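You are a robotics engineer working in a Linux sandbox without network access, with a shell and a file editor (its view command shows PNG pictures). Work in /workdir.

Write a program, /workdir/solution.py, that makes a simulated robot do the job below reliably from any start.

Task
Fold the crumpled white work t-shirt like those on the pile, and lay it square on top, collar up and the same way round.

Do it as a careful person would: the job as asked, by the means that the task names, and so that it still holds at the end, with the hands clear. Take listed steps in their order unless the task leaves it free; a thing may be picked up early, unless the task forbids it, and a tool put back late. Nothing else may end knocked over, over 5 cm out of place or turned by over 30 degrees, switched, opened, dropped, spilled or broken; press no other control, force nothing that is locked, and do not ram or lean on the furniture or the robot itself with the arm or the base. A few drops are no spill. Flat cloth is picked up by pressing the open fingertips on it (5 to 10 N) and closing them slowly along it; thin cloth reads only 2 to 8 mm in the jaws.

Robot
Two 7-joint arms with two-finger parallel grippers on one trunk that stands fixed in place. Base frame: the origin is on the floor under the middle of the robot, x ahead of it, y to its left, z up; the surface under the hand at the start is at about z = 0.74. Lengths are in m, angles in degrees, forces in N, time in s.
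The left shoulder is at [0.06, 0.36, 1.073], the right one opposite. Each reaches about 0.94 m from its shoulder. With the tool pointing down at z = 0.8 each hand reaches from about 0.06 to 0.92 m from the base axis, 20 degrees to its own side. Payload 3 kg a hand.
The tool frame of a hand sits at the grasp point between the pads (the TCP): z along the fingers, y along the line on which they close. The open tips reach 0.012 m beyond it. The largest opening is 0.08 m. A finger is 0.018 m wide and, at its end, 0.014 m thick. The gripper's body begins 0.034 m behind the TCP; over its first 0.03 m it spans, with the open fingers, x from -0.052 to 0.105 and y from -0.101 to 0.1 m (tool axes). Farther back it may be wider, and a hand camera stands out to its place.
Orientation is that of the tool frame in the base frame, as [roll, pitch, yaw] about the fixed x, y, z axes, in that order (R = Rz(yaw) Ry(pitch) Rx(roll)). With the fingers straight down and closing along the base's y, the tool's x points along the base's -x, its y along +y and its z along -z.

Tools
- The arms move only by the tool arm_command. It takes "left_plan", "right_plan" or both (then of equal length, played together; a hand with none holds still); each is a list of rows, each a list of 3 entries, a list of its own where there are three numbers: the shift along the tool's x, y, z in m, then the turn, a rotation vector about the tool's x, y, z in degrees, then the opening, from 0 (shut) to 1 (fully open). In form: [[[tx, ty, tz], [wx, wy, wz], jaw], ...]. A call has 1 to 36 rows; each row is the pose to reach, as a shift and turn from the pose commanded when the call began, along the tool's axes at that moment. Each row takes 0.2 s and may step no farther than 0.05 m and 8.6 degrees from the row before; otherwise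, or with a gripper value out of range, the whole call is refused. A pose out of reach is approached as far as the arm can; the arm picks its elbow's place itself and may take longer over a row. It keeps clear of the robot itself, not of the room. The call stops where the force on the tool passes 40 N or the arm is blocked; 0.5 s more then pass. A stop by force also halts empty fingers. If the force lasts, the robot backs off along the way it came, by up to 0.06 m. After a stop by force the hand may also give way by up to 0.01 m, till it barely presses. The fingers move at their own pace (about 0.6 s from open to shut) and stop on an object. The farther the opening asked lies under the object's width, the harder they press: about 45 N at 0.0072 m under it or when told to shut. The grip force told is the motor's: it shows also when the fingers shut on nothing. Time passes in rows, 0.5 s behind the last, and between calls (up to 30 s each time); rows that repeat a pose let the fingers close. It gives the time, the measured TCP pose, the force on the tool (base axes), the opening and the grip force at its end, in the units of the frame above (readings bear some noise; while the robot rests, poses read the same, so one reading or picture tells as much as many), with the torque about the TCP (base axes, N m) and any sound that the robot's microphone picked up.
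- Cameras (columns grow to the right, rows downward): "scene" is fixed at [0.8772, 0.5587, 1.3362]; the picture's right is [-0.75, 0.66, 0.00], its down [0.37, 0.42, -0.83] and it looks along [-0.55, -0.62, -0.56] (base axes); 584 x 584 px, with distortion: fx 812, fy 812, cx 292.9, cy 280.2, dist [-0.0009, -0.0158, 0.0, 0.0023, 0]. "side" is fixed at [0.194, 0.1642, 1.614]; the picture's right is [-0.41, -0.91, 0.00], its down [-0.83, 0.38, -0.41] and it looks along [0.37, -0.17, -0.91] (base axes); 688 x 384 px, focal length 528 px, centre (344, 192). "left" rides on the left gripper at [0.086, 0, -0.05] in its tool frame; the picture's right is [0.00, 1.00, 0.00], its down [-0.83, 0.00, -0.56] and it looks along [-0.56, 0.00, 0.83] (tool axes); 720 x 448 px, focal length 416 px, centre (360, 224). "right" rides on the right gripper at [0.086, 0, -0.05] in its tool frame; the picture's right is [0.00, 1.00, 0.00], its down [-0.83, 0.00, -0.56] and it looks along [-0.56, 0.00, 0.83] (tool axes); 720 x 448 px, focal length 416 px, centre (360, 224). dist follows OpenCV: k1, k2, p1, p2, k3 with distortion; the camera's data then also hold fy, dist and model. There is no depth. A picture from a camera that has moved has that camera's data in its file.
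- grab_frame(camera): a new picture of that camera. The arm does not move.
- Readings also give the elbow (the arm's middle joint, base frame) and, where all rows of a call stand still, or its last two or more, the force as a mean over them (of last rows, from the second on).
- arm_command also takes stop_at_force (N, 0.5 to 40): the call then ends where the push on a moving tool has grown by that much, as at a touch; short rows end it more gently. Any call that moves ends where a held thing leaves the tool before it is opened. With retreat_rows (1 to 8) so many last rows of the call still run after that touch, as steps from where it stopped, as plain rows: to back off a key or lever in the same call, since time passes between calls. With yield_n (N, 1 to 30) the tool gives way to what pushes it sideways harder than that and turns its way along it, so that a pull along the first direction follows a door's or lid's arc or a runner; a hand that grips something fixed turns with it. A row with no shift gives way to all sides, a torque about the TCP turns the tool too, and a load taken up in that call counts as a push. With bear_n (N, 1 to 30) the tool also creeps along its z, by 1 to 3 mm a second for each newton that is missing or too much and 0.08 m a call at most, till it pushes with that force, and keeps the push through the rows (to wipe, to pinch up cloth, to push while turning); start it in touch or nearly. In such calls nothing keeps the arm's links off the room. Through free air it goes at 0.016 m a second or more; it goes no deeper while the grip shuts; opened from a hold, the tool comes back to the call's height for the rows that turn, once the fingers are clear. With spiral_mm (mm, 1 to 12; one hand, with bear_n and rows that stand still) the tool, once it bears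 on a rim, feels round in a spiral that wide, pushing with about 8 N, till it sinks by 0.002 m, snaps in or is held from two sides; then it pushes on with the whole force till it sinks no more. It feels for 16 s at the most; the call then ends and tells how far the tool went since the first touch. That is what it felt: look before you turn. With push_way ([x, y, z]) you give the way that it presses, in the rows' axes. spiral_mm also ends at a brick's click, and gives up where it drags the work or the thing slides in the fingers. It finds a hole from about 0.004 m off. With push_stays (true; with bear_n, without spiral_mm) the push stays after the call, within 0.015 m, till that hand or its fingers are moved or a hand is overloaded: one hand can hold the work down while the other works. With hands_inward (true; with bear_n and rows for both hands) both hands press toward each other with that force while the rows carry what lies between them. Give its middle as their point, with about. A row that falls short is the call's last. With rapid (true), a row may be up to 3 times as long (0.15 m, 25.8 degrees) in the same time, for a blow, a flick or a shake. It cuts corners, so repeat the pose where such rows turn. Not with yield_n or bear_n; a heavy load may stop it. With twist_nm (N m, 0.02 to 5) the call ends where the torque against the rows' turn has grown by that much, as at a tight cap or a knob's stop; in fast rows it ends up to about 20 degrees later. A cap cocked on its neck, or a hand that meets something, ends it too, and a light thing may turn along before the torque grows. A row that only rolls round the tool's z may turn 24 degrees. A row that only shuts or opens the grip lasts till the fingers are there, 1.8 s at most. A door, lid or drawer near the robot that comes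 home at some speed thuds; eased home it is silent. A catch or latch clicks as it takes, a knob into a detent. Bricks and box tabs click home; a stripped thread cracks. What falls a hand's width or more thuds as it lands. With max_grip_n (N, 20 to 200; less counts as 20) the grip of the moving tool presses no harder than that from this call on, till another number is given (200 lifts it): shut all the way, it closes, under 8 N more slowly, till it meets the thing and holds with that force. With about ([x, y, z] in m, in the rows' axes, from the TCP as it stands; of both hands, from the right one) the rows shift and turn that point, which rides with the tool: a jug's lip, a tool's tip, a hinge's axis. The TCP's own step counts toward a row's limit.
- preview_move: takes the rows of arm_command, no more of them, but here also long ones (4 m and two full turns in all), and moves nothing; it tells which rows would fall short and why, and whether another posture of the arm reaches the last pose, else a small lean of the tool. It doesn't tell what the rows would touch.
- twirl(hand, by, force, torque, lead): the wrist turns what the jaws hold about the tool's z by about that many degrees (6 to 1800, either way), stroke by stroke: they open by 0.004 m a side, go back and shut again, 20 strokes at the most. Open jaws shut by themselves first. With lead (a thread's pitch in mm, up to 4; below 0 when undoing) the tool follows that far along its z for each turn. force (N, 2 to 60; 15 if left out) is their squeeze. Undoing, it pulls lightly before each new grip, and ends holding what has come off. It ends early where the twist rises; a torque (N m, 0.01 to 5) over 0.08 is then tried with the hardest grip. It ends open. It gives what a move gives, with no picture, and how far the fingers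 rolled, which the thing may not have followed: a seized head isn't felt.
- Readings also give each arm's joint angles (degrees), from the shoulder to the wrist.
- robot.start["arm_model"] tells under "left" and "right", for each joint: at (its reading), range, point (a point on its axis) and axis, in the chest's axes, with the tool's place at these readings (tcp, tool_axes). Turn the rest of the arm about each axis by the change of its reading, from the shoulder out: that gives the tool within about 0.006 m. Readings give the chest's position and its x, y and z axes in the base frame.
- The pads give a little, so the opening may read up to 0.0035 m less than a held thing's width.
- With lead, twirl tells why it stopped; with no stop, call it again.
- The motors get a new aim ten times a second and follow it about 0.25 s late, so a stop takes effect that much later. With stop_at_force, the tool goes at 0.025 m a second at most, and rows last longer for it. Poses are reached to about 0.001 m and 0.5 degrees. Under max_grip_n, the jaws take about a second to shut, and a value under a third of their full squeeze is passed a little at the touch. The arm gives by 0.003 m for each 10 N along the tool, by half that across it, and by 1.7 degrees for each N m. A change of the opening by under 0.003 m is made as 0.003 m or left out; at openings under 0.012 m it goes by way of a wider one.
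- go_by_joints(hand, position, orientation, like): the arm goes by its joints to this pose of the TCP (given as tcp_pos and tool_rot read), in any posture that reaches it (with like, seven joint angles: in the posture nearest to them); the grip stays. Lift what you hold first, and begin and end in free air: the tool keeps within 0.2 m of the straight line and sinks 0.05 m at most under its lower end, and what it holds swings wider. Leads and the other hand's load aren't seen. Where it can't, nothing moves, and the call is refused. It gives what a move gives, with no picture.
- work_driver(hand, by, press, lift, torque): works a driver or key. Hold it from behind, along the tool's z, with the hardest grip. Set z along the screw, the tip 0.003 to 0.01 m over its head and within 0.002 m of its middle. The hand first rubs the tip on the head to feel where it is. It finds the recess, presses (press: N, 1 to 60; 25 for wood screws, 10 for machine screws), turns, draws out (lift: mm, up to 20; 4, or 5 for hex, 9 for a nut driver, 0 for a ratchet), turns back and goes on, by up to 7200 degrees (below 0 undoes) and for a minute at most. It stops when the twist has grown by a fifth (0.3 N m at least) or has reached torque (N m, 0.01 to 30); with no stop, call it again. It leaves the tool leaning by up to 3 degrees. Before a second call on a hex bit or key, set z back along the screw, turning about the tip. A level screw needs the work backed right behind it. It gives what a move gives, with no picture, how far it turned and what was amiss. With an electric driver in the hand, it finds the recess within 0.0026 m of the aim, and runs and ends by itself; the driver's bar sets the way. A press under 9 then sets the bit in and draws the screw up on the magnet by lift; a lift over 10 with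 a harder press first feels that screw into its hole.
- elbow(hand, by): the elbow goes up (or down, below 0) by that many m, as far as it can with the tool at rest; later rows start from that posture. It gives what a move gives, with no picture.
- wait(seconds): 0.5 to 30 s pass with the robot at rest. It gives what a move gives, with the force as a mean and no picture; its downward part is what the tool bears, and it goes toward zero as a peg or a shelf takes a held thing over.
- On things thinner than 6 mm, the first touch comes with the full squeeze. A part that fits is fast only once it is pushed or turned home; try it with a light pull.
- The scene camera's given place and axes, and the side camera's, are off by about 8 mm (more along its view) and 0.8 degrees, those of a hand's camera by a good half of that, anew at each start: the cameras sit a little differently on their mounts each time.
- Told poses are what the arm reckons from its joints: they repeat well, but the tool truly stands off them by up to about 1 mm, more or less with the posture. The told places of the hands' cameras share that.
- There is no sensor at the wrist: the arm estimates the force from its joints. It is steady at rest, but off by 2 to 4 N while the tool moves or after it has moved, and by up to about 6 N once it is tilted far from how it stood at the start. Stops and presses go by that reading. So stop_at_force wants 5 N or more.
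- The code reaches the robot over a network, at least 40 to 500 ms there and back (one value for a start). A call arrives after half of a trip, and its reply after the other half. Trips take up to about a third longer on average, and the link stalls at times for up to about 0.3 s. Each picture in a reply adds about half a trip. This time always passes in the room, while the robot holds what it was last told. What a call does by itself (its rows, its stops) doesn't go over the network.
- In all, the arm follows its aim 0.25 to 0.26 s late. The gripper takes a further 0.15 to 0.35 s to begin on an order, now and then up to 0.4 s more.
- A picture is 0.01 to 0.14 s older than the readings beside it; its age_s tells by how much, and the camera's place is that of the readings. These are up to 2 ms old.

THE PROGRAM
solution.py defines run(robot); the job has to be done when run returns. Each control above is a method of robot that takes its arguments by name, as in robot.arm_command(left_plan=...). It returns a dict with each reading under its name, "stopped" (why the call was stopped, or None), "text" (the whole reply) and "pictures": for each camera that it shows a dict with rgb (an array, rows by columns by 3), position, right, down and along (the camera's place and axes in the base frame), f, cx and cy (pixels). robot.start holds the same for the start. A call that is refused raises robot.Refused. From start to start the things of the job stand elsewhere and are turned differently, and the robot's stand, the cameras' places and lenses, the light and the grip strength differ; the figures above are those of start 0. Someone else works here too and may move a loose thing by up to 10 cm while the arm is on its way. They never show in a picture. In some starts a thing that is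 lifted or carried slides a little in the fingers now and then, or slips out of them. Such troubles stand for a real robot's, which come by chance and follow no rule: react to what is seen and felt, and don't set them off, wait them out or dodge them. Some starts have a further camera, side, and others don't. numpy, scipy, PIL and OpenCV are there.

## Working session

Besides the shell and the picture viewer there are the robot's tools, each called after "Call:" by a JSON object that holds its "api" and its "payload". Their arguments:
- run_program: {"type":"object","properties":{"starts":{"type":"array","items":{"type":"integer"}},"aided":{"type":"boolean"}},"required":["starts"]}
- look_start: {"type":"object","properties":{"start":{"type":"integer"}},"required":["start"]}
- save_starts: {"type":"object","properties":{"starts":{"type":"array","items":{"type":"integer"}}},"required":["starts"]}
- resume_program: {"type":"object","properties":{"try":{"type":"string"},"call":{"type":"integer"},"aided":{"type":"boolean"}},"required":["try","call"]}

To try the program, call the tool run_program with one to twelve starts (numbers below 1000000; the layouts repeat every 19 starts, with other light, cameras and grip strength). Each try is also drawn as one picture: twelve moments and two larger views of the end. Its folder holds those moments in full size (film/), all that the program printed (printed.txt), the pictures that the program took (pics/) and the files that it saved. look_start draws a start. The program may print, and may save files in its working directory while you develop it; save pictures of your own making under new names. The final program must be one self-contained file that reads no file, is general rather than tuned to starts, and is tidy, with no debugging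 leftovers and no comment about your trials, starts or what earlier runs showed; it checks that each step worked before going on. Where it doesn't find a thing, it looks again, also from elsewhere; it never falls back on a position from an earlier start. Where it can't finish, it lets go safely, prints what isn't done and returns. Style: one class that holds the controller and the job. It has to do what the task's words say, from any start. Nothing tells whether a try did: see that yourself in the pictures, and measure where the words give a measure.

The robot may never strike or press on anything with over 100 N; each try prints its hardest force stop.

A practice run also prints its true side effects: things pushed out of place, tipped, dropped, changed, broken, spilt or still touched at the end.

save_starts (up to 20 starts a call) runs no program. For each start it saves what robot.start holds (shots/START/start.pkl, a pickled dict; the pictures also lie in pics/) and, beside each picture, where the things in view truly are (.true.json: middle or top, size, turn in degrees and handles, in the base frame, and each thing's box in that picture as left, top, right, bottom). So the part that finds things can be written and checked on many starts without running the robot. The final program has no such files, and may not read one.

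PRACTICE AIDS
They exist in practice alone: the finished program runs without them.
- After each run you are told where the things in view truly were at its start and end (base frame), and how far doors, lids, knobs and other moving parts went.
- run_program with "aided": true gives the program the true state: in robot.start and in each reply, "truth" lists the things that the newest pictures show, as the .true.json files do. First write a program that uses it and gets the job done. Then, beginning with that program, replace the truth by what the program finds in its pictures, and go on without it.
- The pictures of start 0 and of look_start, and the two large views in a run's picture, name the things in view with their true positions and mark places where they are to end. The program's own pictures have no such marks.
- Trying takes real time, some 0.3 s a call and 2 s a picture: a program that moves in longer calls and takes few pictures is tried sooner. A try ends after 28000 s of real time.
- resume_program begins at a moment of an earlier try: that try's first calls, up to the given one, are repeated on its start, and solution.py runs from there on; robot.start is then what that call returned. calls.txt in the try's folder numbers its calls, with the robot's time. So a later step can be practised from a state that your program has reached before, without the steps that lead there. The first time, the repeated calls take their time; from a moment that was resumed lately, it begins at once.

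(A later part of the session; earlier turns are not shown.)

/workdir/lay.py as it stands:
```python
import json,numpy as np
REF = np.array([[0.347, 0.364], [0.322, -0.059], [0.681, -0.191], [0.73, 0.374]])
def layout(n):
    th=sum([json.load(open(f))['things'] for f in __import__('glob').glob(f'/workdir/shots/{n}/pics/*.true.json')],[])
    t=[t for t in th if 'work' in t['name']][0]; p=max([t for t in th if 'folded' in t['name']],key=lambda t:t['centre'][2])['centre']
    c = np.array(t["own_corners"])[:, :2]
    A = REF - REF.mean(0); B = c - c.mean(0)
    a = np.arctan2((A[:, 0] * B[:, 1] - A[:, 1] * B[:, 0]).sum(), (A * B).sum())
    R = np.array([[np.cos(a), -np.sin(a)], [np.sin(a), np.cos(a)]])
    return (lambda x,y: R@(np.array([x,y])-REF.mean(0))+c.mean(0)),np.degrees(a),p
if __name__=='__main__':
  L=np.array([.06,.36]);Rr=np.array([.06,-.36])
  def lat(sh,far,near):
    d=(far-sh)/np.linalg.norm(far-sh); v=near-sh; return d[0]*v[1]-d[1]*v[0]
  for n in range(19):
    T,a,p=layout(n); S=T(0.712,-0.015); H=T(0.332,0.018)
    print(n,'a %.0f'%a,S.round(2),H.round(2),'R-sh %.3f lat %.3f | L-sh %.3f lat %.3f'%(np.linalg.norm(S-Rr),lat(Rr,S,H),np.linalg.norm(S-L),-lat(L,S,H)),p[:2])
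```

```bash
cd /workdir && python fin.py f 013 && cp v/o.jpg v/f013.jpg && cat exp008.py && echo ------- && cat exp009.py
```

```text
REF = np.array([[0.347, 0.364], [0.322, -0.059], [0.681, -0.191], [0.73, 0.374]])
def frame(b):
    t = [t for t in b.robot.start["truth"] if "work" in t["name"]][0]
    c = np.array(t["own_corners"])[:, :2]
    A = REF - REF.mean(0); B = c - c.mean(0)
    a = np.arctan2((A[:, 0] * B[:, 1] - A[:, 1] * B[:, 0]).sum(), (A * B).sum())
    R = np.array([[np.cos(a), -np.sin(a)], [np.sin(a), np.cos(a)]])
    return lambda x, y: R @ (np.array([x, y]) - REF.mean(0)) + c.mean(0), np.degrees(a)

def up(b, dz, hands=HANDS):
    return {k: b.shifted(k, [0, 0, dz]) for k in hands}

def look(b, yl=0.33, yr=-0.05, x=0.46):
    b.go({"left": at("left", x, yl, 0.66, 0, 1, lean=(-18, 0)), "right": at("right", x, yr, 0.66, 0, 1, lean=(-18, 0))}, step=0.12, turn=24, rapid=True, tag="survey")
    p = b.snap("left", "right")
    bl, table = blobs(p.values())
    return bl[0]

def z_lay(b, V, pile):
    T, a = frame(b)
    S, H = T(0.712, V["sy"]), T(0.334, V["hy"])
    if V["M"]:
        sh, hem = "left", "right"
        if not b.pinch({hem: at(hem, *H, 0.018, a + 90, 0.55, 29), sh: at(sh, *S, 0.02, a - 180, 0.55, 33)}): return None
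        beta = 180; B = np.array([0.72, 0.52]); yaw = {sh: -90, hem: 180}
    else:
        sh, hem = "right", "left"
        if not b.pinch({hem: at(hem, *H, 0.018, a - 90, 0.55, 29), sh: at(sh, *S, 0.02, a + 180, 0.55, 33)}): return None
        beta = np.degrees(np.arcsin((0.58 - max(pile[0] - 0.14, 0.35)) / 0.61)); B = np.array([0.58, max(pile[1] + 0.19, -0.24)]); yaw = {sh: beta + 90, hem: beta - 180}
    u, v = unit(beta), unit(beta + 90)
    def both(d, h, s, e=0, dh=0.015, lean=0):
        return {hem: at(hem, *(B + s * v + (d + e * V["dh"]) * u), h + dh + e * V["dh"], yaw[hem], lean=lean * u),
                sh: at(sh, *(B + (d + e * V["ds"]) * u), h + e * V["ds"], yaw[sh], lean=lean * u)}
    top = 0.55
    b.go(up(b, 0.1), both(0.06, top, 0.56), tag="lift")
    b.go(both(0.06, top, 0.635), step=0.02, tag="spread", stop_at_force=8)
    span = np.linalg.norm((b.aim["left"] - b.aim["right"])[:2]) - 0.008
    note("span", span)
    b.go(*[both(d, top, span) for d in (0.06, 0.01, 0.11, 0.11, -0.02, -0.02, 0.01)], step=0.14, turn=20, rapid=True, tag="shake")
    W = 0.28
    b.go(both(2 * W - top, top, span), {"n": 3}, tag="back")
    L = V["lean"]
    b.go(both(W, W, span, 1), both(W, W - 0.005, span, 1), both(0.16, V["low"], span, 0, 0.005, L), both(0.1, 0.05, span, 0, 0.005, L), both(0, 0.028, span, 0, 0, L), step=0.03, tag="lay")
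    b.release()
    return beta

def pair(c, th, h, span, jaw=np.nan, most=70, turn=0):
    """hands across the way th + 90"""
    u = unit(th); k = 1 if th < 135 else -1
    return {"left": at("left", *(c + u * span / 2), h, th - 180 + turn, jaw, most), "right": at("right", *(c - u * span / 2), h, th - turn, jaw, most)}

def rect(P, near):
    ang = cv2.minAreaRect(P.astype(np.float32))[2]
    return (ang - near + 45) % 90 - 45 + near

def tuck(b, V, beta):
    P = look(b)
    th = rect(P, beta)
    u, v = unit(th), unit(th + 90)
    A, B = P @ u, P @ v
    b0 = B.min()
    note("strip", round(th, 1), "len %.3f" % (B.max() - b0), " ".join("%.2f:%.3f+%.3f" % (d, A[abs(B - b0 - d) < 0.004].min() - A.min(), np.ptp(A[abs(B - b0 - d) < 0.004])) for d in np.arange(0.06, 0.65, 0.08)))
    s = A[abs(B - b0 - V["cross"]) < 0.01]
    c = u * (s.min() + s.max()) / 2 + v * (b0 + V["cross"])
    span = np.ptp(s) - 2 * V["inset"]
    if not b.pinch(pair(c, th, 0.024, span, 0.8, 25)): return None
    h, back = V["h"], V["back"]
    end = -back + (0.29 - h) + 0.30
    b.go(pair(c - back * v, th, h, span + 0.003), pair(c + (end - 0.12) * v, th, h * 0.85, span + 0.003), pair(c + (end - 0.03) * v, th, 0.1, span + 0.003, most=35), pair(c + end * v, th, 0.04, span + 0.003, most=24), step=0.025, tag="tuck")
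    b.snap("scene")
    return c + end * v, th, span + 0.003

def pile_look(b, pile, first=True):
    if first:
        b.go({"left": at("left", 0.5, -0.1, 0.3, b.aim["left"][3]), "right": at("right", 0.5, pile[1] - 0.05, 0.3, b.aim["right"][3])}, step=0.1, turn=24, rapid=True, tag="away")
    b.go({"left": at("left", 0.5, 0.25, 0.4, 0), "right": at("right", pile[0] - 0.04, pile[1] + 0.05, 0.55, 0, 1, lean=(-22, 0))}, step=0.1, turn=24, rapid=True, tag="look")
    return b.snap("right")

def smooth(t):
    t = np.clip(t, 0, 1); return t * t * (3 - 2 * t)

def alpha(b, V, pile, c, th, span):
    g0 = c - 0.18 * unit(th + 90); g1 = np.array([pile[0] + 0.008, pile[1]])
    legs = []
    for t in np.linspace(0, 1, 21)[1:]:
        a = th + (90 - th) * min(1, t / V["by"])
        g = g0 + (g1 - g0) * np.array([t ** 2.5, 1 - (1 - t) ** 1.3])
        legs.append(pair(g + 0.18 * unit(a + 90), a, 0.04 + 0.055 * min(1, t * 8), span, most=35))
    legs.append(pair(g1 - [0.186, 0], 90, 0.07, span, most=30))
    b.go(*legs, step=0.03, tag="drag")
    b.release()
    pile_look(b, pile)

def side(b, V, pile, th):
    b.release()
    P = look(b, 0.45, 0.05)
    th = rect(P, th)
    u, v = unit(th), unit(th + 90)
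    A, B = P @ u, P @ v
    b1 = np.percentile(B, 99.5)
    note("packet", round(th, 1), "len %.3f" % (b1 - B.min()), " ".join("%.2f:%.3f+%.3f" % (d, A[abs(b1 - B - d) < 0.004].min() - A.min(), np.ptp(A[abs(b1 - B - d) < 0.004])) for d in np.arange(0.03, 0.3, 0.05)))
    pa, pb = [u * (A[abs(b1 - B - d) < 0.01].min() + V["sin"]) + v * (b1 - d) for d in (0.04, 0.275)]
    c = (pa + pb) / 2; span = np.linalg.norm(pa - pb); th0 = np.degrees(np.arctan2(*(pa - pb)[::-1])) - 90
    def two(c, th, h, jaw=np.nan, most=70):
        v = unit(th + 90)
        return {"left": at("left", *(c + v * span / 2), h, th - 90, jaw, most), "right": at("right", *(c - v * span / 2), h, th + 90, jaw, most)}
    if not b.pinch(two(c, th0, 0.03, V["sjaw"], 24)): return
    g = c + 0.125 * unit(th0); x1 = pile[0] - 0.186 + 0.1575; th1 = 90 + th0 - th
    legs = []; n = 10
    for k in range(1, n + 1):
        a = th0 + (th1 - th0) * k / n
        g = g - V["R"] * np.radians(th1 - th0) / n * unit(a + V["crab"])
        legs.append(two(g - 0.125 * unit(a), a, min(0.06, 0.03 + 0.01 * k)))
    c0 = g - 0.125 * unit(th1)
    y1 = pile[1] - 0.135
    while stretch("left", two(np.array([x1, y1]), th1, 0.075, most=30)["left"]) > 0.71: y1 += 0.005
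    y_in = pile[1] + 0.16
    for y in np.linspace(c0[1], y1 + 0.012, 15)[1:]:
        legs.append(two(np.array([c0[0] + (x1 - c0[0]) * np.clip((c0[1] - y) / (c0[1] - y_in), 0, 1), y]), th1, 0.06 + 0.04 * smooth((y_in + 0.15 - y) / 0.12), most=35))
    legs.append(two(np.array([x1, y1]), th1, 0.07, most=30))
    b.go(*legs, step=0.03, tag="drag")
    b.release()
    pile_look(b, pile)
    note("left to go", y1 - pile[1] + 0.14)
    if not b.pinch({"right": at("right", pile[0] - 0.02, y1 + V["fin"], 0.072, 0, V["sjaw"])}): return
    b.go({"right": at("right", pile[0] - 0.02, y1 - 0.005, 0.075, 0)}, {"right": at("right", pile[0] - 0.02, pile[1] - 0.135, 0.075, 0)}, {"right": at("right", pile[0] - 0.02, pile[1] - 0.14, 0.062, 0)}, step=0.02, tag="pull")
    b.release(["right"])
    pile_look(b, pile, False)

def rub(b, V, pile):
    b.go({"right": at("right", pile[0] - 0.03, pile[1], 0.2, 0, 1)}, {"right": at("right", pile[0] - 0.03, pile[1], 0.085, 0, 1)}, step=0.1, turn=24, rapid=True, tag="over")
    b.go({"n": 2, "right": jaw_to(1)}, bear_n=V["rub"], tag="press")
    b.go({"right": b.shifted("right", [0.04, 0, 0])}, step=0.01, bear_n=V["rub"], tag="rub")
    b.go(up(b, 0.08, ["right"]), tag="up")
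    pile_look(b, pile, False)

D = dict(M=0, sy=-0.004, hy=0.025, ds=0.02, dh=-0.02, lean=0, low=0.09, inset=0.015, cross=0.365, h=0.2, back=0.08, by=0.8, sin=0.012, sjaw=0.8, R=0.16, crab=10, fin=0.012, rub=4)
VARIANTS = {0.5774: dict(M=1, h=0.25, back=0.05), 0.5449: dict(M=1, by=1.0), 0.4613: dict(M=1, lean=20, by=0.6, h=0.15, back=0.12), 0.6414: dict(M=1, lean=20, by=0.9, rub=8),
            0.5956: dict(lean=20, h=0.25, back=0.05), 0.5087: dict(h=0.15, back=0.12, rub=8), 0.4928: dict(sin=0.03, fin=0.03, lean=20), 0.437: dict(sin=0.005, sjaw=0.6, fin=0.005, low=0.12),
            0.5733: dict(h=0.25, back=0.08, R=0.125, crab=20, sjaw=1.0, sin=0.02, fin=0.02), 0.5036: dict(back=0.12, R=0.125, lean=20, rub=2), 0.4827: dict(h=0.15, back=0.14, R=0.2, lean=20, low=0.07), 0.5178: dict(h=0.28, back=0.0, low=0.07, rub=2)}

def run(robot):
    b = Base(robot)
    V = {**D, **VARIANTS[robot.start["left_tcp_pos"][0]]}
    note(V)
    b.survey(0.25, -0.3)
    pile = max([t for t in robot.start["truth"] if "folded" in t["name"]], key=lambda t: t["centre"][2])["centre"]
    beta = z_lay(b, V, pile)
    if beta is None: return
    r = tuck(b, V, beta)
    if r is None: return
    if V["M"]: alpha(b, V, pile, *r)
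    else: side(b, V, pile, r[1])
    rub(b, V, pile)
-------

REF = np.array([[0.347, 0.364], [0.322, -0.059], [0.681, -0.191], [0.73, 0.374]])
def frame(b):
    t = [t for t in b.robot.start["truth"] if "work" in t["name"]][0]
    c = np.array(t["own_corners"])[:, :2]
    A = REF - REF.mean(0); B = c - c.mean(0)
    a = np.arctan2((A[:, 0] * B[:, 1] - A[:, 1] * B[:, 0]).sum(), (A * B).sum())
    R = np.array([[np.cos(a), -np.sin(a)], [np.sin(a), np.cos(a)]])
    return lambda x, y: R @ (np.array([x, y]) - REF.mean(0)) + c.mean(0), np.degrees(a)

def up(b, dz, hands=HANDS):
    return {k: b.shifted(k, [0, 0, dz]) for k in hands}

def look(b, yl=0.33, yr=-0.05, x=0.46):
    b.go({"left": at("left", x, yl, 0.66, 0, 1, lean=(-18, 0)), "right": at("right", x, yr, 0.66, 0, 1, lean=(-18, 0))}, step=0.12, turn=24, rapid=True, tag="survey")
    p = b.snap("left", "right")
    bl, table = blobs(p.values())
    return bl[0]


def strip_place(V, pile):
    if V["M"]:
        beta = V["M"] - 90
        c = np.array([min(0.64, pile[0] + 0.17), pile[1] + 0.5])
        return beta, c - 0.14 * unit(beta) - 0.335 * unit(beta + 90)
    beta = V["beta"]
    return beta, np.array([0.56, max(pile[1] + 0.19, -0.24)])

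def z_lay(b, V, pile):
    T, a = frame(b)
    S, H = T(0.712, V["sy"]), T(0.334, V["hy"])
    beta, B = strip_place(V, pile)
    if V["M"]:
        sh, hem = "left", "right"; yaw = {sh: beta - 270, hem: beta}; y0 = {hem: a + 90, sh: a - 180}
    else:
        sh, hem = "right", "left"; yaw = {sh: beta + 90, hem: beta - 180}; y0 = {hem: a - 90, sh: a + 180}
    p = at(sh, *S, 0.02, y0[sh], V["sjaw"], 35)
    if np.linalg.norm(p[4:6]) > 20: p[3] = np.sign(y0[sh]) * 180 + np.degrees(np.arctan2(p[5], p[4]))
    if not b.pinch({hem: at(hem, *H, 0.018, y0[hem], 0.55, 29), sh: p}): return None
    u, v = unit(beta), unit(beta + 90)
    def both(d, h, s, e=0, dh=0.015, lean=0):
        return {hem: at(hem, *(B + s * v + (d + e * V["dh"]) * u), h + dh + e * V["dh"], yaw[hem], lean=lean * u),
                sh: at(sh, *(B + (d + e * V["ds"]) * u), h + e * V["ds"], yaw[sh], lean=lean * u)}
    top = 0.55
    b.go(up(b, 0.1), both(0.06, top, 0.56), tag="lift")
    b.go(both(0.06, top, 0.635), step=0.02, tag="spread", stop_at_force=8)
    span = np.linalg.norm((b.aim["left"] - b.aim["right"])[:2]) - 0.008
    note("span", span)
    b.go(*[both(d, top, span) for d in (0.06, 0.01, 0.11, 0.11, -0.02, -0.02, 0.01)], step=0.14, turn=20, rapid=True, tag="shake")
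    W = 0.28
    b.go(both(2 * W - top, top, span), {"n": 3}, tag="back")
    L = V["lean"]
    b.go(both(W, W, span, 1), both(W, W - 0.005, span, 1), both(0.16, V["low"], span, 0, 0.005, L), both(0.1, 0.05, span, 0, 0.005, L), both(0, 0.028, span, 0, 0, L), step=0.03, tag="lay")
    b.release()
    return beta

def pair(c, phi, h, span, jaw=np.nan, most=70, splay=0, tip=0):
    """hands across the heading phi"""
    u = unit(phi - 90); t = tip * unit(phi)
    return {"left": at("left", *(c + u * span / 2), h, phi - 270, jaw, most, t - splay * u), "right": at("right", *(c - u * span / 2), h, phi - 90, jaw, most, t + splay * u)}

def elbows(b, hands=HANDS):
    for h in hands:
        try:
            b.state = b.robot.elbow(hand=h, by=0.2); b.log("elbow")
        except b.robot.Refused as e:
            note("elbow refused", e)

def rect(P, near):
    ang = cv2.minAreaRect(P.astype(np.float32))[2]
    return (ang - near + 45) % 90 - 45 + near

def find_cross(b, V, beta):
    P = look(b, 0.3, -0.08)
    th = rect(P, beta)
    u, v = unit(th), unit(th + 90)
    A, B = P @ u, P @ v
    b0 = B.min()
    note("strip", round(th, 1), "len %.3f" % (B.max() - b0), " ".join("%.2f:%.3f+%.3f" % (d, A[abs(B - b0 - d) < 0.004].min() - A.min(), np.ptp(A[abs(B - b0 - d) < 0.004])) for d in np.arange(0.06, 0.65, 0.08)))
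    s = A[abs(B - b0 - V["cross"]) < 0.01]
    return u * (s.min() + s.max()) / 2 + v * (b0 + V["cross"]), th + 90, np.ptp(s) - 2 * V["inset"]

def smooth(t):
    t = np.clip(t, 0, 1); return t * t * (3 - 2 * t)

def trail(H, L=0.35, mu=0.5):
    """how far behind the hands the collar drags"""
    l = L / 2
    for _ in range(30):
        a = mu * l; s = np.sqrt(H * H + 2 * a * H); l = (l + max(L - s, 0.005)) / 2
    return a * np.arcsinh(s / a) + l, l

def carry(b, V, pile, c, phi, span, dry=False):
    px, py = pile[:2]
    v = unit(phi); span += 0.003
    h1, H, sp = V["h1"], V["H"], V["splay"]
    c1 = c + V["fwd"] * v
    if not b.go(pair(c - V["back"] * v, phi, h1, span, splay=sp), pair(c1 - 0.06 * v, phi, h1, span, splay=sp), pair(c1, phi, H, span, splay=sp), step=0.025, tag="tuck"): return "tuck"
    if not dry: b.snap("scene")
    D, l = trail(H); d = D - l / 2
    f = c1 - d * v
    for to in (165, V["phi1"]):
        legs = []
        n = int(np.ceil((to - phi) / 6))
        for k in range(1, n + 1):
            a = phi + (to - phi) * k / n
            f = f + V["R"] * np.radians(to - phi) / n * unit(a)
            legs.append(pair(f + d * unit(a), a, H, span, splay=sp))
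        phi = to
        if not b.go(*legs, step=0.03, tag="turn"): return "turn"
        if to == 165 and "a" in V["elb"]: elbows(b)
    if not dry: b.snap("scene")
    def within(c, a, h, most, tip=0):
        for dy in np.arange(0, 0.3, 0.004):
            p = pair(c + [0, dy], a, h, span, most=most, splay=sp, tip=tip)
            if stretch("left", p["left"]) < 0.708: break
        if dy > 0.01: note("   shifted", round(dy, 3))
        return p
    f1 = np.array([px + 0.186 - l / 2 + V["run"] + 0.04, py + 0.24]); f2 = np.array([px + 0.186 - l / 2 + V["run"], py - V["over"]])
    legs = []
    for t in np.linspace(0, 1, 9)[1:]:
        a = phi + (V["phi2"] - phi) * smooth(2 * t - 1)
        legs.append(within(f + (f1 - f) * t + d * unit(a), a, H, 60))
    for t in np.linspace(0, 1, 9)[1:]:
        a = V["phi2"] + (180 - V["twist"] - V["phi2"]) * t
        legs.append(within(f1 + (f2 - f1) * t + d * unit(a), a, H + 0.035 * t, 60))
    if not b.go(*legs, step=0.03, tag="carry"): return "carry"
    if "b" in V["elb"]: elbows(b)
    if not dry: b.snap("scene")
    legs = []
    for t in np.linspace(0, 1, 8)[1:]:
        h = H + (0.03 - H) * t
        legs.append(within(np.array([px + 0.186 + V["run"] * (1 - t) - trail(h)[0] - 0.02 * t, py - V["over"] * (1 - t)]), 180 - V["twist"] * (1 - smooth(t)), h + 0.04, min(60, 30 + 220 * (h - 0.03)), V["tip"] * min(1, 2 * t)))
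    if not b.go(*legs, step=0.025, tag="lay"): return "lay"
    b.release(away={"left": [0.02, 0.04, 0.02], "right": [0.02, 0, 0.02]})

def pile_look(b, pile):
    b.go({"left": at("left", 0.45, -0.05, 0.3, -90), "right": at("right", 0.45, pile[1] - 0.1, 0.3, 60)}, step=0.1, turn=24, rapid=True, tag="away")
    b.go({"left": at("left", 0.5, 0.25, 0.4, -60), "right": at("right", pile[0] - 0.04, pile[1] + 0.02, 0.55, 0, 1, lean=(-22, 0))}, step=0.1, turn=24, rapid=True, tag="look")
    return b.snap("right")

D = dict(M=0, beta=10, sy=-0.004, hy=0.025, sjaw=0.55, ds=0.05, dh=-0.035, lean=0, low=0.09, inset=0.015, cross=0.365, force=7,
         h1=0.2, H=0.18, back=0.04, fwd=0.26, R=0.04, phi1=235, phi2=222, run=0.03, over=0.0, twist=0, splay=0, tip=0, elb="")
VARIANTS = {0.5774: dict(M=265), 0.5449: dict(M=270, h1=0.24, H=0.22, fwd=0.22, ds=0.03), 0.4613: dict(M=260, h1=0.17, H=0.13, fwd=0.3, sjaw=0.4), 0.6414: dict(M=255, twist=12, force=10),
            0.5956: dict(h1=0.24, H=0.22, fwd=0.22, ds=0.03), 0.5087: dict(force=10), 0.4928: dict(H=0.13, fwd=0.3, sjaw=0.4), 0.437: dict(phi1=260, run=0.08, twist=12, inset=0.01),
            0.5733: dict(phi1=215, phi2=210, R=0.0, force=10), 0.5036: dict(phi1=250, twist=12, over=0.02, sjaw=0.4), 0.4827: dict(h1=0.26, H=0.26, fwd=0.18, ds=0.02, dh=-0.05, inset=0.01), 0.5178: dict(h1=0.25, H=0.15, R=0.08, phi1=250, run=0.08, over=0.02, ds=0.03)}
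```

View /workdir/v/f013.jpg

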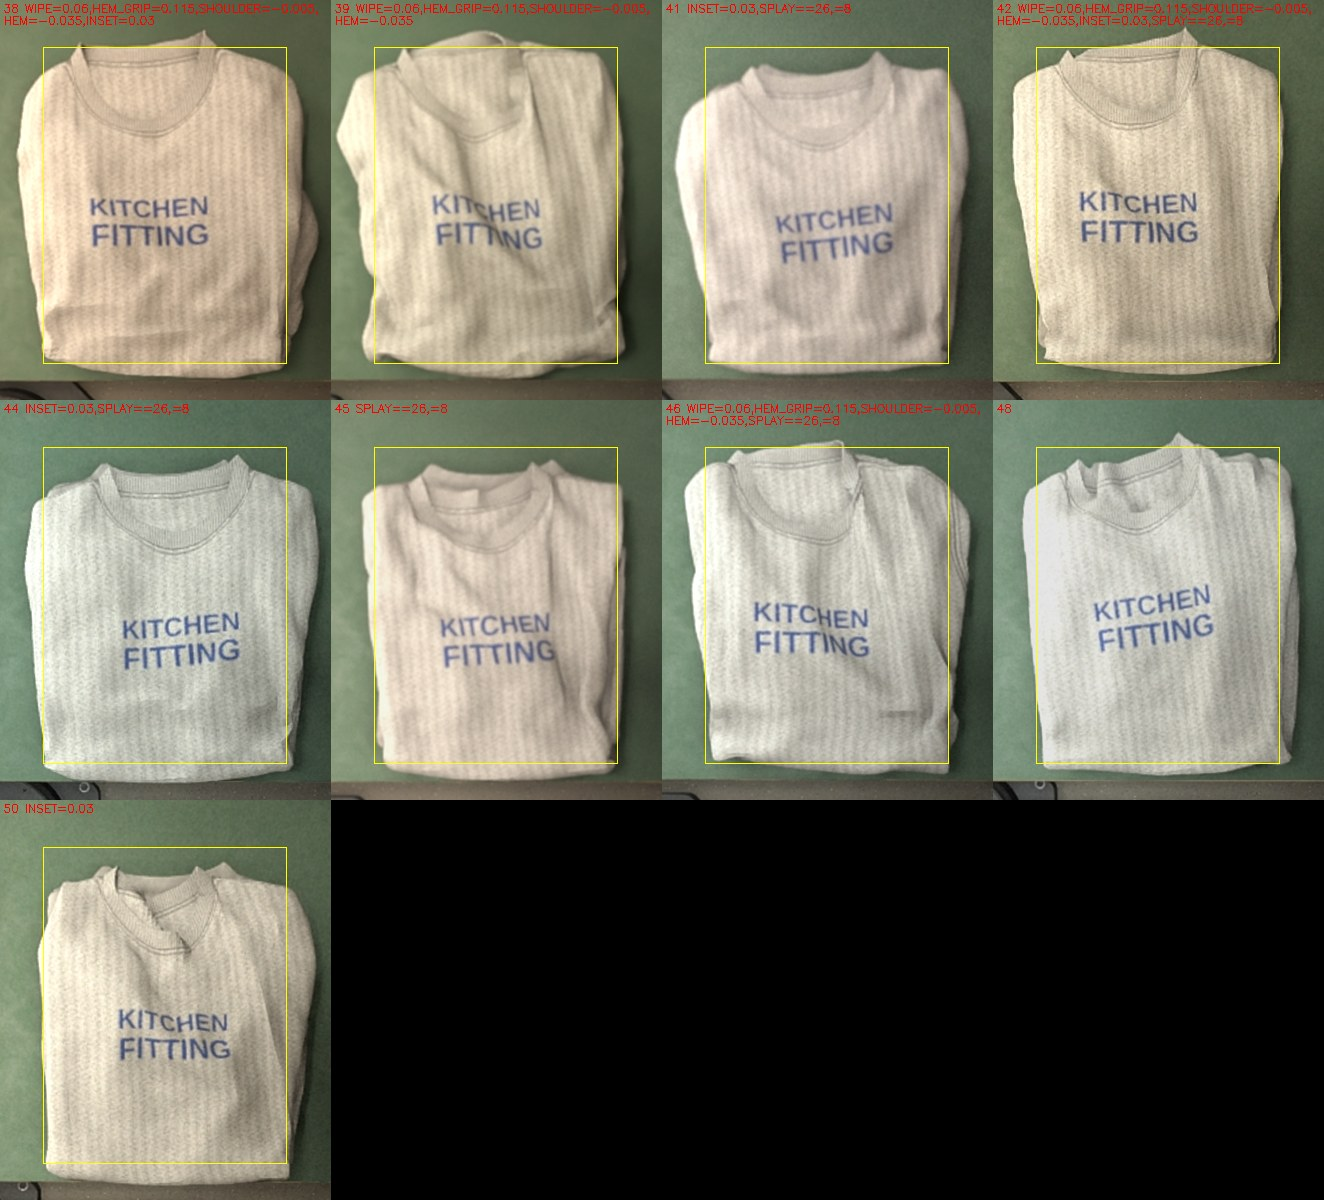

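View /workdir/start0/pics/000_scene.png

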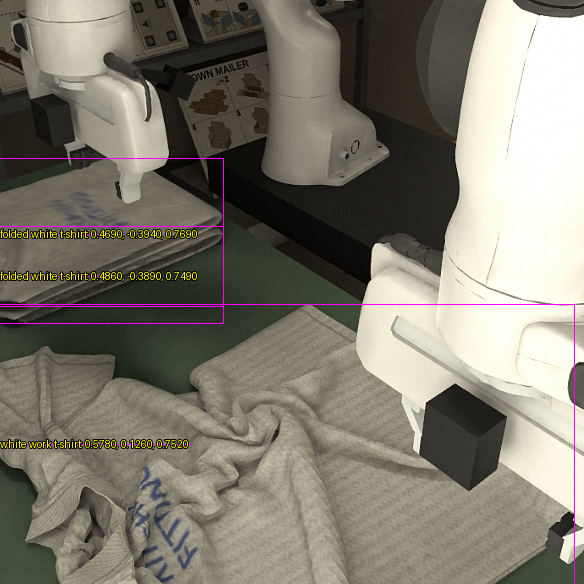

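```bash
cd /workdir && for r in runs/008_* runs/009_*; do echo $r $(head -1 $r/log.txt | cut -c1-260); ls $r/pics | grep png | tr '\n' ' '; echo; done; cat vo.py vp.py tools.py | head -120
```

```text
runs/008_start0 {'M': 1, 'sy': -0.004, 'hy': 0.025, 'ds': 0.02, 'dh': -0.02, 'lean': 0, 'low': 0.09, 'inset': 0.015, 'cross': 0.365, 'h': 0.25, 'back': 0.05, 'by': 0.8, 'sin': 0.012, 'sjaw': 0.8, 'R': 0.16, 'crab': 10, 'fin': 0.012, 'rub': 4}
000_left.png 000_right.png 000_scene.png 000_side.png 002_left.png 003_right.png 020_left.png 021_right.png 
runs/008_start1 {'M': 0, 'sy': -0.004, 'hy': 0.025, 'ds': 0.02, 'dh': -0.02, 'lean': 20, 'low': 0.09, 'inset': 0.015, 'cross': 0.365, 'h': 0.25, 'back': 0.05, 'by': 0.8, 'sin': 0.012, 'sjaw': 0.8, 'R': 0.16, 'crab': 10, 'fin': 0.012, 'rub': 4}
000_left.png 000_right.png 000_scene.png 000_side.png 002_left.png 003_right.png 019_left.png 020_right.png 028_scene.png 031_left.png 032_right.png 
runs/008_start10 {'M': 0, 'sy': -0.004, 'hy': 0.025, 'ds': 0.02, 'dh': -0.02, 'lean': 20, 'low': 0.07, 'inset': 0.015, 'cross': 0.365, 'h': 0.15, 'back': 0.14, 'by': 0.8, 'sin': 0.012, 'sjaw': 0.8, 'R': 0.2, 'crab': 10, 'fin': 0.012, 'rub': 4}
000_left.png 000_right.png 000_scene.png 000_side.png 002_left.png 003_right.png 019_left.png 020_right.png 028_scene.png 032_left.png 033_right.png 
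runs/008_start11 {'M': 0, 'sy': -0.004, 'hy': 0.025, 'ds': 0.02, 'dh': -0.02, 'lean': 0, 'low': 0.07, 'inset': 0.015, 'cross': 0.365, 'h': 0.28, 'back': 0.0, 'by': 0.8, 'sin': 0.012, 'sjaw': 0.8, 'R': 0.16, 'crab': 10, 'fin': 0.012, 'rub': 2}
000_left.png 000_right.png 000_scene.png 000_side.png 002_left.png 003_right.png 018_left.png 019_right.png 027_scene.png 031_left.png 032_right.png 
runs/008_start12 {'M': 1, 'sy': -0.004, 'hy': 0.025, 'ds': 0.02, 'dh': -0.02, 'lean': 20, 'low': 0.09, 'inset': 0.015, 'cross': 0.365, 'h': 0.2, 'back': 0.08, 'by': 0.9, 'sin': 0.012, 'sjaw': 0.8, 'R': 0.16, 'crab': 10, 'fin': 0.012, 'rub': 8}
000_left.png 000_right.png 000_scene.png 000_side.png 002_left.png 003_right.png 020_left.png 021_right.png 
runs/008_start2 {'M': 1, 'sy': -0.004, 'hy': 0.025, 'ds': 0.02, 'dh': -0.02, 'lean': 0, 'low': 0.09, 'inset': 0.015, 'cross': 0.365, 'h': 0.2, 'back': 0.08, 'by': 1.0, 'sin': 0.012, 'sjaw': 0.8, 'R': 0.16, 'crab': 10, 'fin': 0.012, 'rub': 4}
000_left.png 000_right.png 000_scene.png 000_side.png 002_left.png 003_right.png 018_left.png 019_right.png 
runs/008_start3 {'M': 0, 'sy': -0.004, 'hy': 0.025, 'ds': 0.02, 'dh': -0.02, 'lean': 0, 'low': 0.09, 'inset': 0.015, 'cross': 0.365, 'h': 0.15, 'back': 0.12, 'by': 0.8, 'sin': 0.012, 'sjaw': 0.8, 'R': 0.16, 'crab': 10, 'fin': 0.012, 'rub': 8}
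000_left.png 000_right.png 000_scene.png 000_side.png 002_left.png 003_right.png 019_left.png 020_right.png 028_scene.png 032_left.png 033_right.png 042_right.png 
runs/008_start4 {'M': 0, 'sy': -0.004, 'hy': 0.025, 'ds': 0.02, 'dh': -0.02, 'lean': 20, 'low': 0.09, 'inset': 0.015, 'cross': 0.365, 'h': 0.2, 'back': 0.08, 'by': 0.8, 'sin': 0.03, 'sjaw': 0.8, 'R': 0.16, 'crab': 10, 'fin': 0.03, 'rub': 4}
000_left.png 000_right.png 000_scene.png 000_side.png 002_left.png 003_right.png 019_left.png 020_right.png 028_scene.png 031_left.png 032_right.png 045_right.png 055_right.png 
runs/008_start5 {'M': 1, 'sy': -0.004, 'hy': 0.025, 'ds': 0.02, 'dh': -0.02, 'lean': 20, 'low': 0.09, 'inset': 0.015, 'cross': 0.365, 'h': 0.15, 'back': 0.12, 'by': 0.6, 'sin': 0.012, 'sjaw': 0.8, 'R': 0.16, 'crab': 10, 'fin': 0.012, 'rub': 4}
000_left.png 000_right.png 000_scene.png 000_side.png 002_left.png 003_right.png 018_left.png 020_right.png 
runs/008_start6 {'M': 0, 'sy': -0.004, 'hy': 0.025, 'ds': 0.02, 'dh': -0.02, 'lean': 0, 'low': 0.12, 'inset': 0.015, 'cross': 0.365, 'h': 0.2, 'back': 0.08, 'by': 0.8, 'sin': 0.005, 'sjaw': 0.6, 'R': 0.16, 'crab': 10, 'fin': 0.005, 'rub': 4}
000_left.png 000_right.png 000_scene.png 000_side.png 002_left.png 003_right.png 018_left.png 019_right.png 027_scene.png 030_left.png 031_right.png 044_right.png 053_right.png 
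runs/008_start7 {'M': 0, 'sy': -0.004, 'hy': 0.025, 'ds': 0.02, 'dh': -0.02, 'lean': 0, 'low': 0.09, 'inset': 0.015, 'cross': 0.365, 'h': 0.25, 'back': 0.08, 'by': 0.8, 'sin': 0.02, 'sjaw': 1.0, 'R': 0.125, 'crab': 20, 'fin': 0.02, 'rub': 4}
000_left.png 000_right.png 000_scene.png 000_side.png 002_left.png 003_right.png 019_left.png 020_right.png 028_scene.png 032_left.png 033_right.png 
runs/008_start9 {'M': 0, 'sy': -0.004, 'hy': 0.025, 'ds': 0.02, 'dh': -0.02, 'lean': 20, 'low': 0.09, 'inset': 0.015, 'cross': 0.365, 'h': 0.2, 'back': 0.12, 'by': 0.8, 'sin': 0.012, 'sjaw': 0.8, 'R': 0.125, 'crab': 10, 'fin': 0.012, 'rub': 2}
000_left.png 000_right.png 000_scene.png 000_side.png 002_left.png 003_right.png 019_left.png 020_right.png 
runs/009_start0 {'M': 265, 'beta': 10, 'sy': -0.004, 'hy': 0.025, 'sjaw': 0.55, 'ds': 0.05, 'dh': -0.035, 'lean': 0, 'low': 0.09, 'inset': 0.015, 'cross': 0.365, 'force': 7, 'h1': 0.2, 'H': 0.18, 'back': 0.04, 'fwd': 0.26, 'R': 0.04, 'phi1': 235, 'phi2': 222, 'run': 0.03, 'ov
000_left.png 000_right.png 000_scene.png 000_side.png 014_right.png 
runs/009_start1 {'M': 0, 'beta': 10, 'sy': -0.004, 'hy': 0.025, 'sjaw': 0.55, 'ds': 0.03, 'dh': -0.035, 'lean': 0, 'low': 0.09, 'inset': 0.015, 'cross': 0.365, 'force': 7, 'h1': 0.24, 'H': 0.22, 'back': 0.04, 'fwd': 0.22, 'R': 0.04, 'phi1': 235, 'phi2': 222, 'run': 0.03, 'ove
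000_left.png 000_right.png 000_scene.png 000_side.png 016_right.png 
runs/009_start10 {'M': 0, 'beta': 10, 'sy': -0.004, 'hy': 0.025, 'sjaw': 0.55, 'ds': 0.02, 'dh': -0.05, 'lean': 0, 'low': 0.09, 'inset': 0.01, 'cross': 0.365, 'force': 7, 'h1': 0.26, 'H': 0.26, 'back': 0.04, 'fwd': 0.18, 'R': 0.04, 'phi1': 235, 'phi2': 222, 'run': 0.03, 'over'
000_left.png 000_right.png 000_scene.png 000_side.png 017_right.png 
runs/009_start11 {'M': 0, 'beta': 10, 'sy': -0.004, 'hy': 0.025, 'sjaw': 0.55, 'ds': 0.03, 'dh': -0.035, 'lean': 0, 'low': 0.09, 'inset': 0.015, 'cross': 0.365, 'force': 7, 'h1': 0.25, 'H': 0.15, 'back': 0.04, 'fwd': 0.26, 'R': 0.08, 'phi1': 250, 'phi2': 222, 'run': 0.08, 'ove
000_left.png 000_right.png 000_scene.png 000_side.png 017_right.png 
runs/009_start12 {'M': 255, 'beta': 10, 'sy': -0.004, 'hy': 0.025, 'sjaw': 0.55, 'ds': 0.05, 'dh': -0.035, 'lean': 0, 'low': 0.09, 'inset': 0.015, 'cross': 0.365, 'force': 10, 'h1': 0.2, 'H': 0.18, 'back': 0.04, 'fwd': 0.26, 'R': 0.04, 'phi1': 235, 'phi2': 222, 'run': 0.03, 'o
000_left.png 000_right.png 000_scene.png 000_side.png 013_right.png 
runs/009_start2 {'M': 270, 'beta': 10, 'sy': -0.004, 'hy': 0.025, 'sjaw': 0.55, 'ds': 0.03, 'dh': -0.035, 'lean': 0, 'low': 0.09, 'inset': 0.015, 'cross': 0.365, 'force': 7, 'h1': 0.24, 'H': 0.22, 'back': 0.04, 'fwd': 0.22, 'R': 0.04, 'phi1': 235, 'phi2': 222, 'run': 0.03, 'o
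000_left.png 000_right.png 000_scene.png 000_side.png 013_right.png 
runs/009_start3 {'M': 0, 'beta': 10, 'sy': -0.004, 'hy': 0.025, 'sjaw': 0.55, 'ds': 0.05, 'dh': -0.035, 'lean': 0, 'low': 0.09, 'inset': 0.015, 'cross': 0.365, 'force': 10, 'h1': 0.2, 'H': 0.18, 'back': 0.04, 'fwd': 0.26, 'R': 0.04, 'phi1': 235, 'phi2': 222, 'run': 0.03, 'ove
000_left.png 000_right.png 000_scene.png 000_side.png 017_right.png 
runs/009_start4 {'M': 0, 'beta': 10, 'sy': -0.004, 'hy': 0.025, 'sjaw': 0.4, 'ds': 0.05, 'dh': -0.035, 'lean': 0, 'low': 0.09, 'inset': 0.015, 'cross': 0.365, 'force': 7, 'h1': 0.2, 'H': 0.13, 'back': 0.04, 'fwd': 0.3, 'R': 0.04, 'phi1': 235, 'phi2': 222, 'run': 0.03, 'over':
000_left.png 000_right.png 000_scene.png 000_side.png 017_right.png 
runs/009_start5 {'M': 260, 'beta': 10, 'sy': -0.004, 'hy': 0.025, 'sjaw': 0.4, 'ds': 0.05, 'dh': -0.035, 'lean': 0, 'low': 0.09, 'inset': 0.015, 'cross': 0.365, 'force': 7, 'h1': 0.17, 'H': 0.13, 'back': 0.04, 'fwd': 0.3, 'R': 0.04, 'phi1': 235, 'phi2': 222, 'run': 0.03, 'ove
000_left.png 000_right.png 000_scene.png 000_side.png 014_right.png 
runs/009_start6 {'M': 0, 'beta': 10, 'sy': -0.004, 'hy': 0.025, 'sjaw': 0.55, 'ds': 0.05, 'dh': -0.035, 'lean': 0, 'low': 0.09, 'inset': 0.01, 'cross': 0.365, 'force': 7, 'h1': 0.2, 'H': 0.18, 'back': 0.04, 'fwd': 0.26, 'R': 0.04, 'phi1': 260, 'phi2': 222, 'run': 0.08, 'over'
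000_left.png 000_right.png 000_scene.png 000_side.png 017_right.png 
runs/009_start7 {'M': 0, 'beta': 10, 'sy': -0.004, 'hy': 0.025, 'sjaw': 0.55, 'ds': 0.05, 'dh': -0.035, 'lean': 0, 'low': 0.09, 'inset': 0.015, 'cross': 0.365, 'force': 10, 'h1': 0.2, 'H': 0.18, 'back': 0.04, 'fwd': 0.26, 'R': 0.0, 'phi1': 215, 'phi2': 210, 'run': 0.03, 'over
000_left.png 000_right.png 000_scene.png 000_side.png 016_right.png 
runs/009_start9 {'M': 0, 'beta': 10, 'sy': -0.004, 'hy': 0.025, 'sjaw': 0.4, 'ds': 0.05, 'dh': -0.035, 'lean': 0, 'low': 0.09, 'inset': 0.015, 'cross': 0.365, 'force': 7, 'h1': 0.2, 'H': 0.18, 'back': 0.04, 'fwd': 0.26, 'R': 0.04, 'phi1': 250, 'phi2': 222, 'run': 0.03, 'over'
000_left.png 000_right.png 000_scene.png 000_side.png 016_right.png 
import sys,glob,os
from tools import *
# usage: vo.py cols res run:id run:rid ...   (id "a+b" joins a left and a right picture)
cols=int(sys.argv[1]); res=float(sys.argv[2]); ims=[]
X0,X1,Y0,Y1=[float(v) for v in os.environ.get('BOX','0.22,0.98,-0.62,0.58').split(',')]
Z=float(os.environ.get('Z',0.747))
for arg in sys.argv[3:]:
    if ':' in arg: rn,a=arg.split(':')
    else: a=arg
    run=glob.glob(f'runs/{rn.replace("_","_start")}')[0]
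    raw=a.startswith('r'); a=a.lstrip('r')
    ps=[load(sorted(glob.glob(f'{run}/pics/{int(k):03d}_*.png'))[0]) for k in a.split('+')]
    if raw:
        im=ps[0]['rgb'][...,::-1].copy(); k=(Y1-Y0)/res/im.shape[1]; k=min(k,(X1-X0)/res/im.shape[0]); im=cv2.resize(im,None,fx=k,fy=k,interpolation=cv2.INTER_AREA)
    else:
        o=[ortho(p,Z,X0,X1,Y0,Y1,res,False) for p in ps]; im=o[0]
        if len(o)>1:
            c=int((Y1-(ps[0]['position'][1]+ps[1]['position'][1])/2)/res); im[:,c:]=o[1][:,c:]
        drawgrid(im,X0,X1,Y0,Y1,res)
    cv2.putText(im,f'{rn}:{a}',(30,35),0,0.6,(0,0,255),2); ims.append(im)
cv2.imwrite('v/o.jpg',tile(ims,cols),[1,88])
import sys,glob,os
from tools import *
from lay import layout
# final views centred on the pile: vp.py cols res run:id ...
cols=int(sys.argv[1]); res=float(sys.argv[2]); ims=[]
for arg in sys.argv[3:]:
    rn,a=arg.split(':'); run=glob.glob(f'runs/{rn.replace("_","_start")}')[0]; n=int(rn.split('_')[1])%19
    px,py=(0.469,-0.494) if n==13 else layout(n)[2][:2]
    p=load(sorted(glob.glob(f'{run}/pics/{int(a):03d}_*.png'))[0]); X0,X1,Y0,Y1=px-0.25,px+0.26,py-0.22,py+0.26
    im=ortho(p,0.785,X0,X1,Y0,Y1,res,False)
    if not os.environ.get('NOBOX'): cv2.rectangle(im,(int((Y1-py-0.143)/res),int((X1-px-0.186)/res)),(int((Y1-py+0.143)/res),int((X1-px+0.186)/res)),(0,255,255),1)
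    cv2.putText(im,arg,(5,20),0,0.6,(0,0,255),2); ims.append(im)
cv2.imwrite('v/o.jpg',tile(ims,cols),[1,88])
import numpy as np, cv2, json, pickle
def project(p,P):
    d=P-np.asarray(p['position']); z=d@np.asarray(p['along']); 
    x=d@np.asarray(p['right'])/z; y=d@np.asarray(p['down'])/z
    if 'dist' in p and p['dist'] is not None:
        k1,k2,p1,p2,k3=p['dist']; r2=x*x+y*y; r2=np.minimum(r2,1.0); k=1+k1*r2+k2*r2**2+k3*r2**3
        x,y=x*k+2*p1*x*y+p2*(r2+2*x*x), y*k+p1*(r2+2*y*y)+2*p2*x*y
    u=p['cx']+p['f']*x; v=p['cy']+p.get('fy',p['f'])*y
    u=np.where(z>0.01,u,-1e4)
    return u,v
def ortho(p,z=0.74,x0=0.1,x1=1.2,y0=-0.9,y1=0.9,res=0.002,grid=True):
    xs=np.arange(x1,x0,-res); ys=np.arange(y1,y0,-res)
    X,Y=np.meshgrid(xs,ys,indexing='ij'); P=np.stack([X,Y,np.full_like(X,z)],-1)
    u,v=project(p,P)
    im=cv2.remap(np.ascontiguousarray(p['rgb'][...,::-1]),u.astype(np.float32),v.astype(np.float32),cv2.INTER_LINEAR)
    if grid: drawgrid(im,x0,x1,y0,y1,res)
    return im
def drawgrid(im,x0,x1,y0,y1,res):
    ov=im.copy()
    for x in np.arange(np.ceil(x0*10)/10,x1,0.1):
        r=int(round((x1-x)/res)); cv2.line(ov,(0,r),(im.shape[1],r),(0,255,255),1); cv2.putText(im,f'{x:.1f}',(2,r-2),0,0.4,(0,255,255),1)
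    for y in np.arange(np.ceil(y0*10)/10,y1,0.1):
        c=int(round((y1-y)/res)); cv2.line(ov,(c,0),(c,im.shape[0]),(0,255,255),1); cv2.putText(im,f'{y:.1f}',(c+2,12),0,0.4,(0,255,255),1)
    im[:]=cv2.addWeighted(im,0.75,ov,0.25,0)
def load(path):
    p=json.load(open(path[:-4]+'.json')); p['rgb']=cv2.imread(path)[...,::-1].copy(); return p
def tile(ims,cols):
    H=max(i.shape[0] for i in ims); W=max(i.shape[1] for i in ims); out=[]
    for i in ims:
        c=np.zeros((H,W,3),np.uint8); c[:i.shape[0],:i.shape[1]]=i; out.append(c)
    while len(out)%cols: out.append(np.zeros_like(out[0]))
    return np.vstack([np.hstack(out[r:r+cols]) for r in range(0,len(out),cols)])
```

```bash
cd /workdir && BOX=0.22,0.98,-0.35,0.8 python vo.py 3 0.0022 008_3:32+33 008_4:31+32 008_6:30+31 008_10:32+33 008_1:31+32 008_7:32+33 && cp v/o.jpg v/a.jpg && NOBOX=1 python vp.py 3 0.0012 008_3:42 008_4:45 008_4:55 008_6:44 008_6:53 && cp v/o.jpg v/b.jpg; python fin.py s 013 && cp v/o.jpg v/s013.jpg
```

```text
(no output)
```

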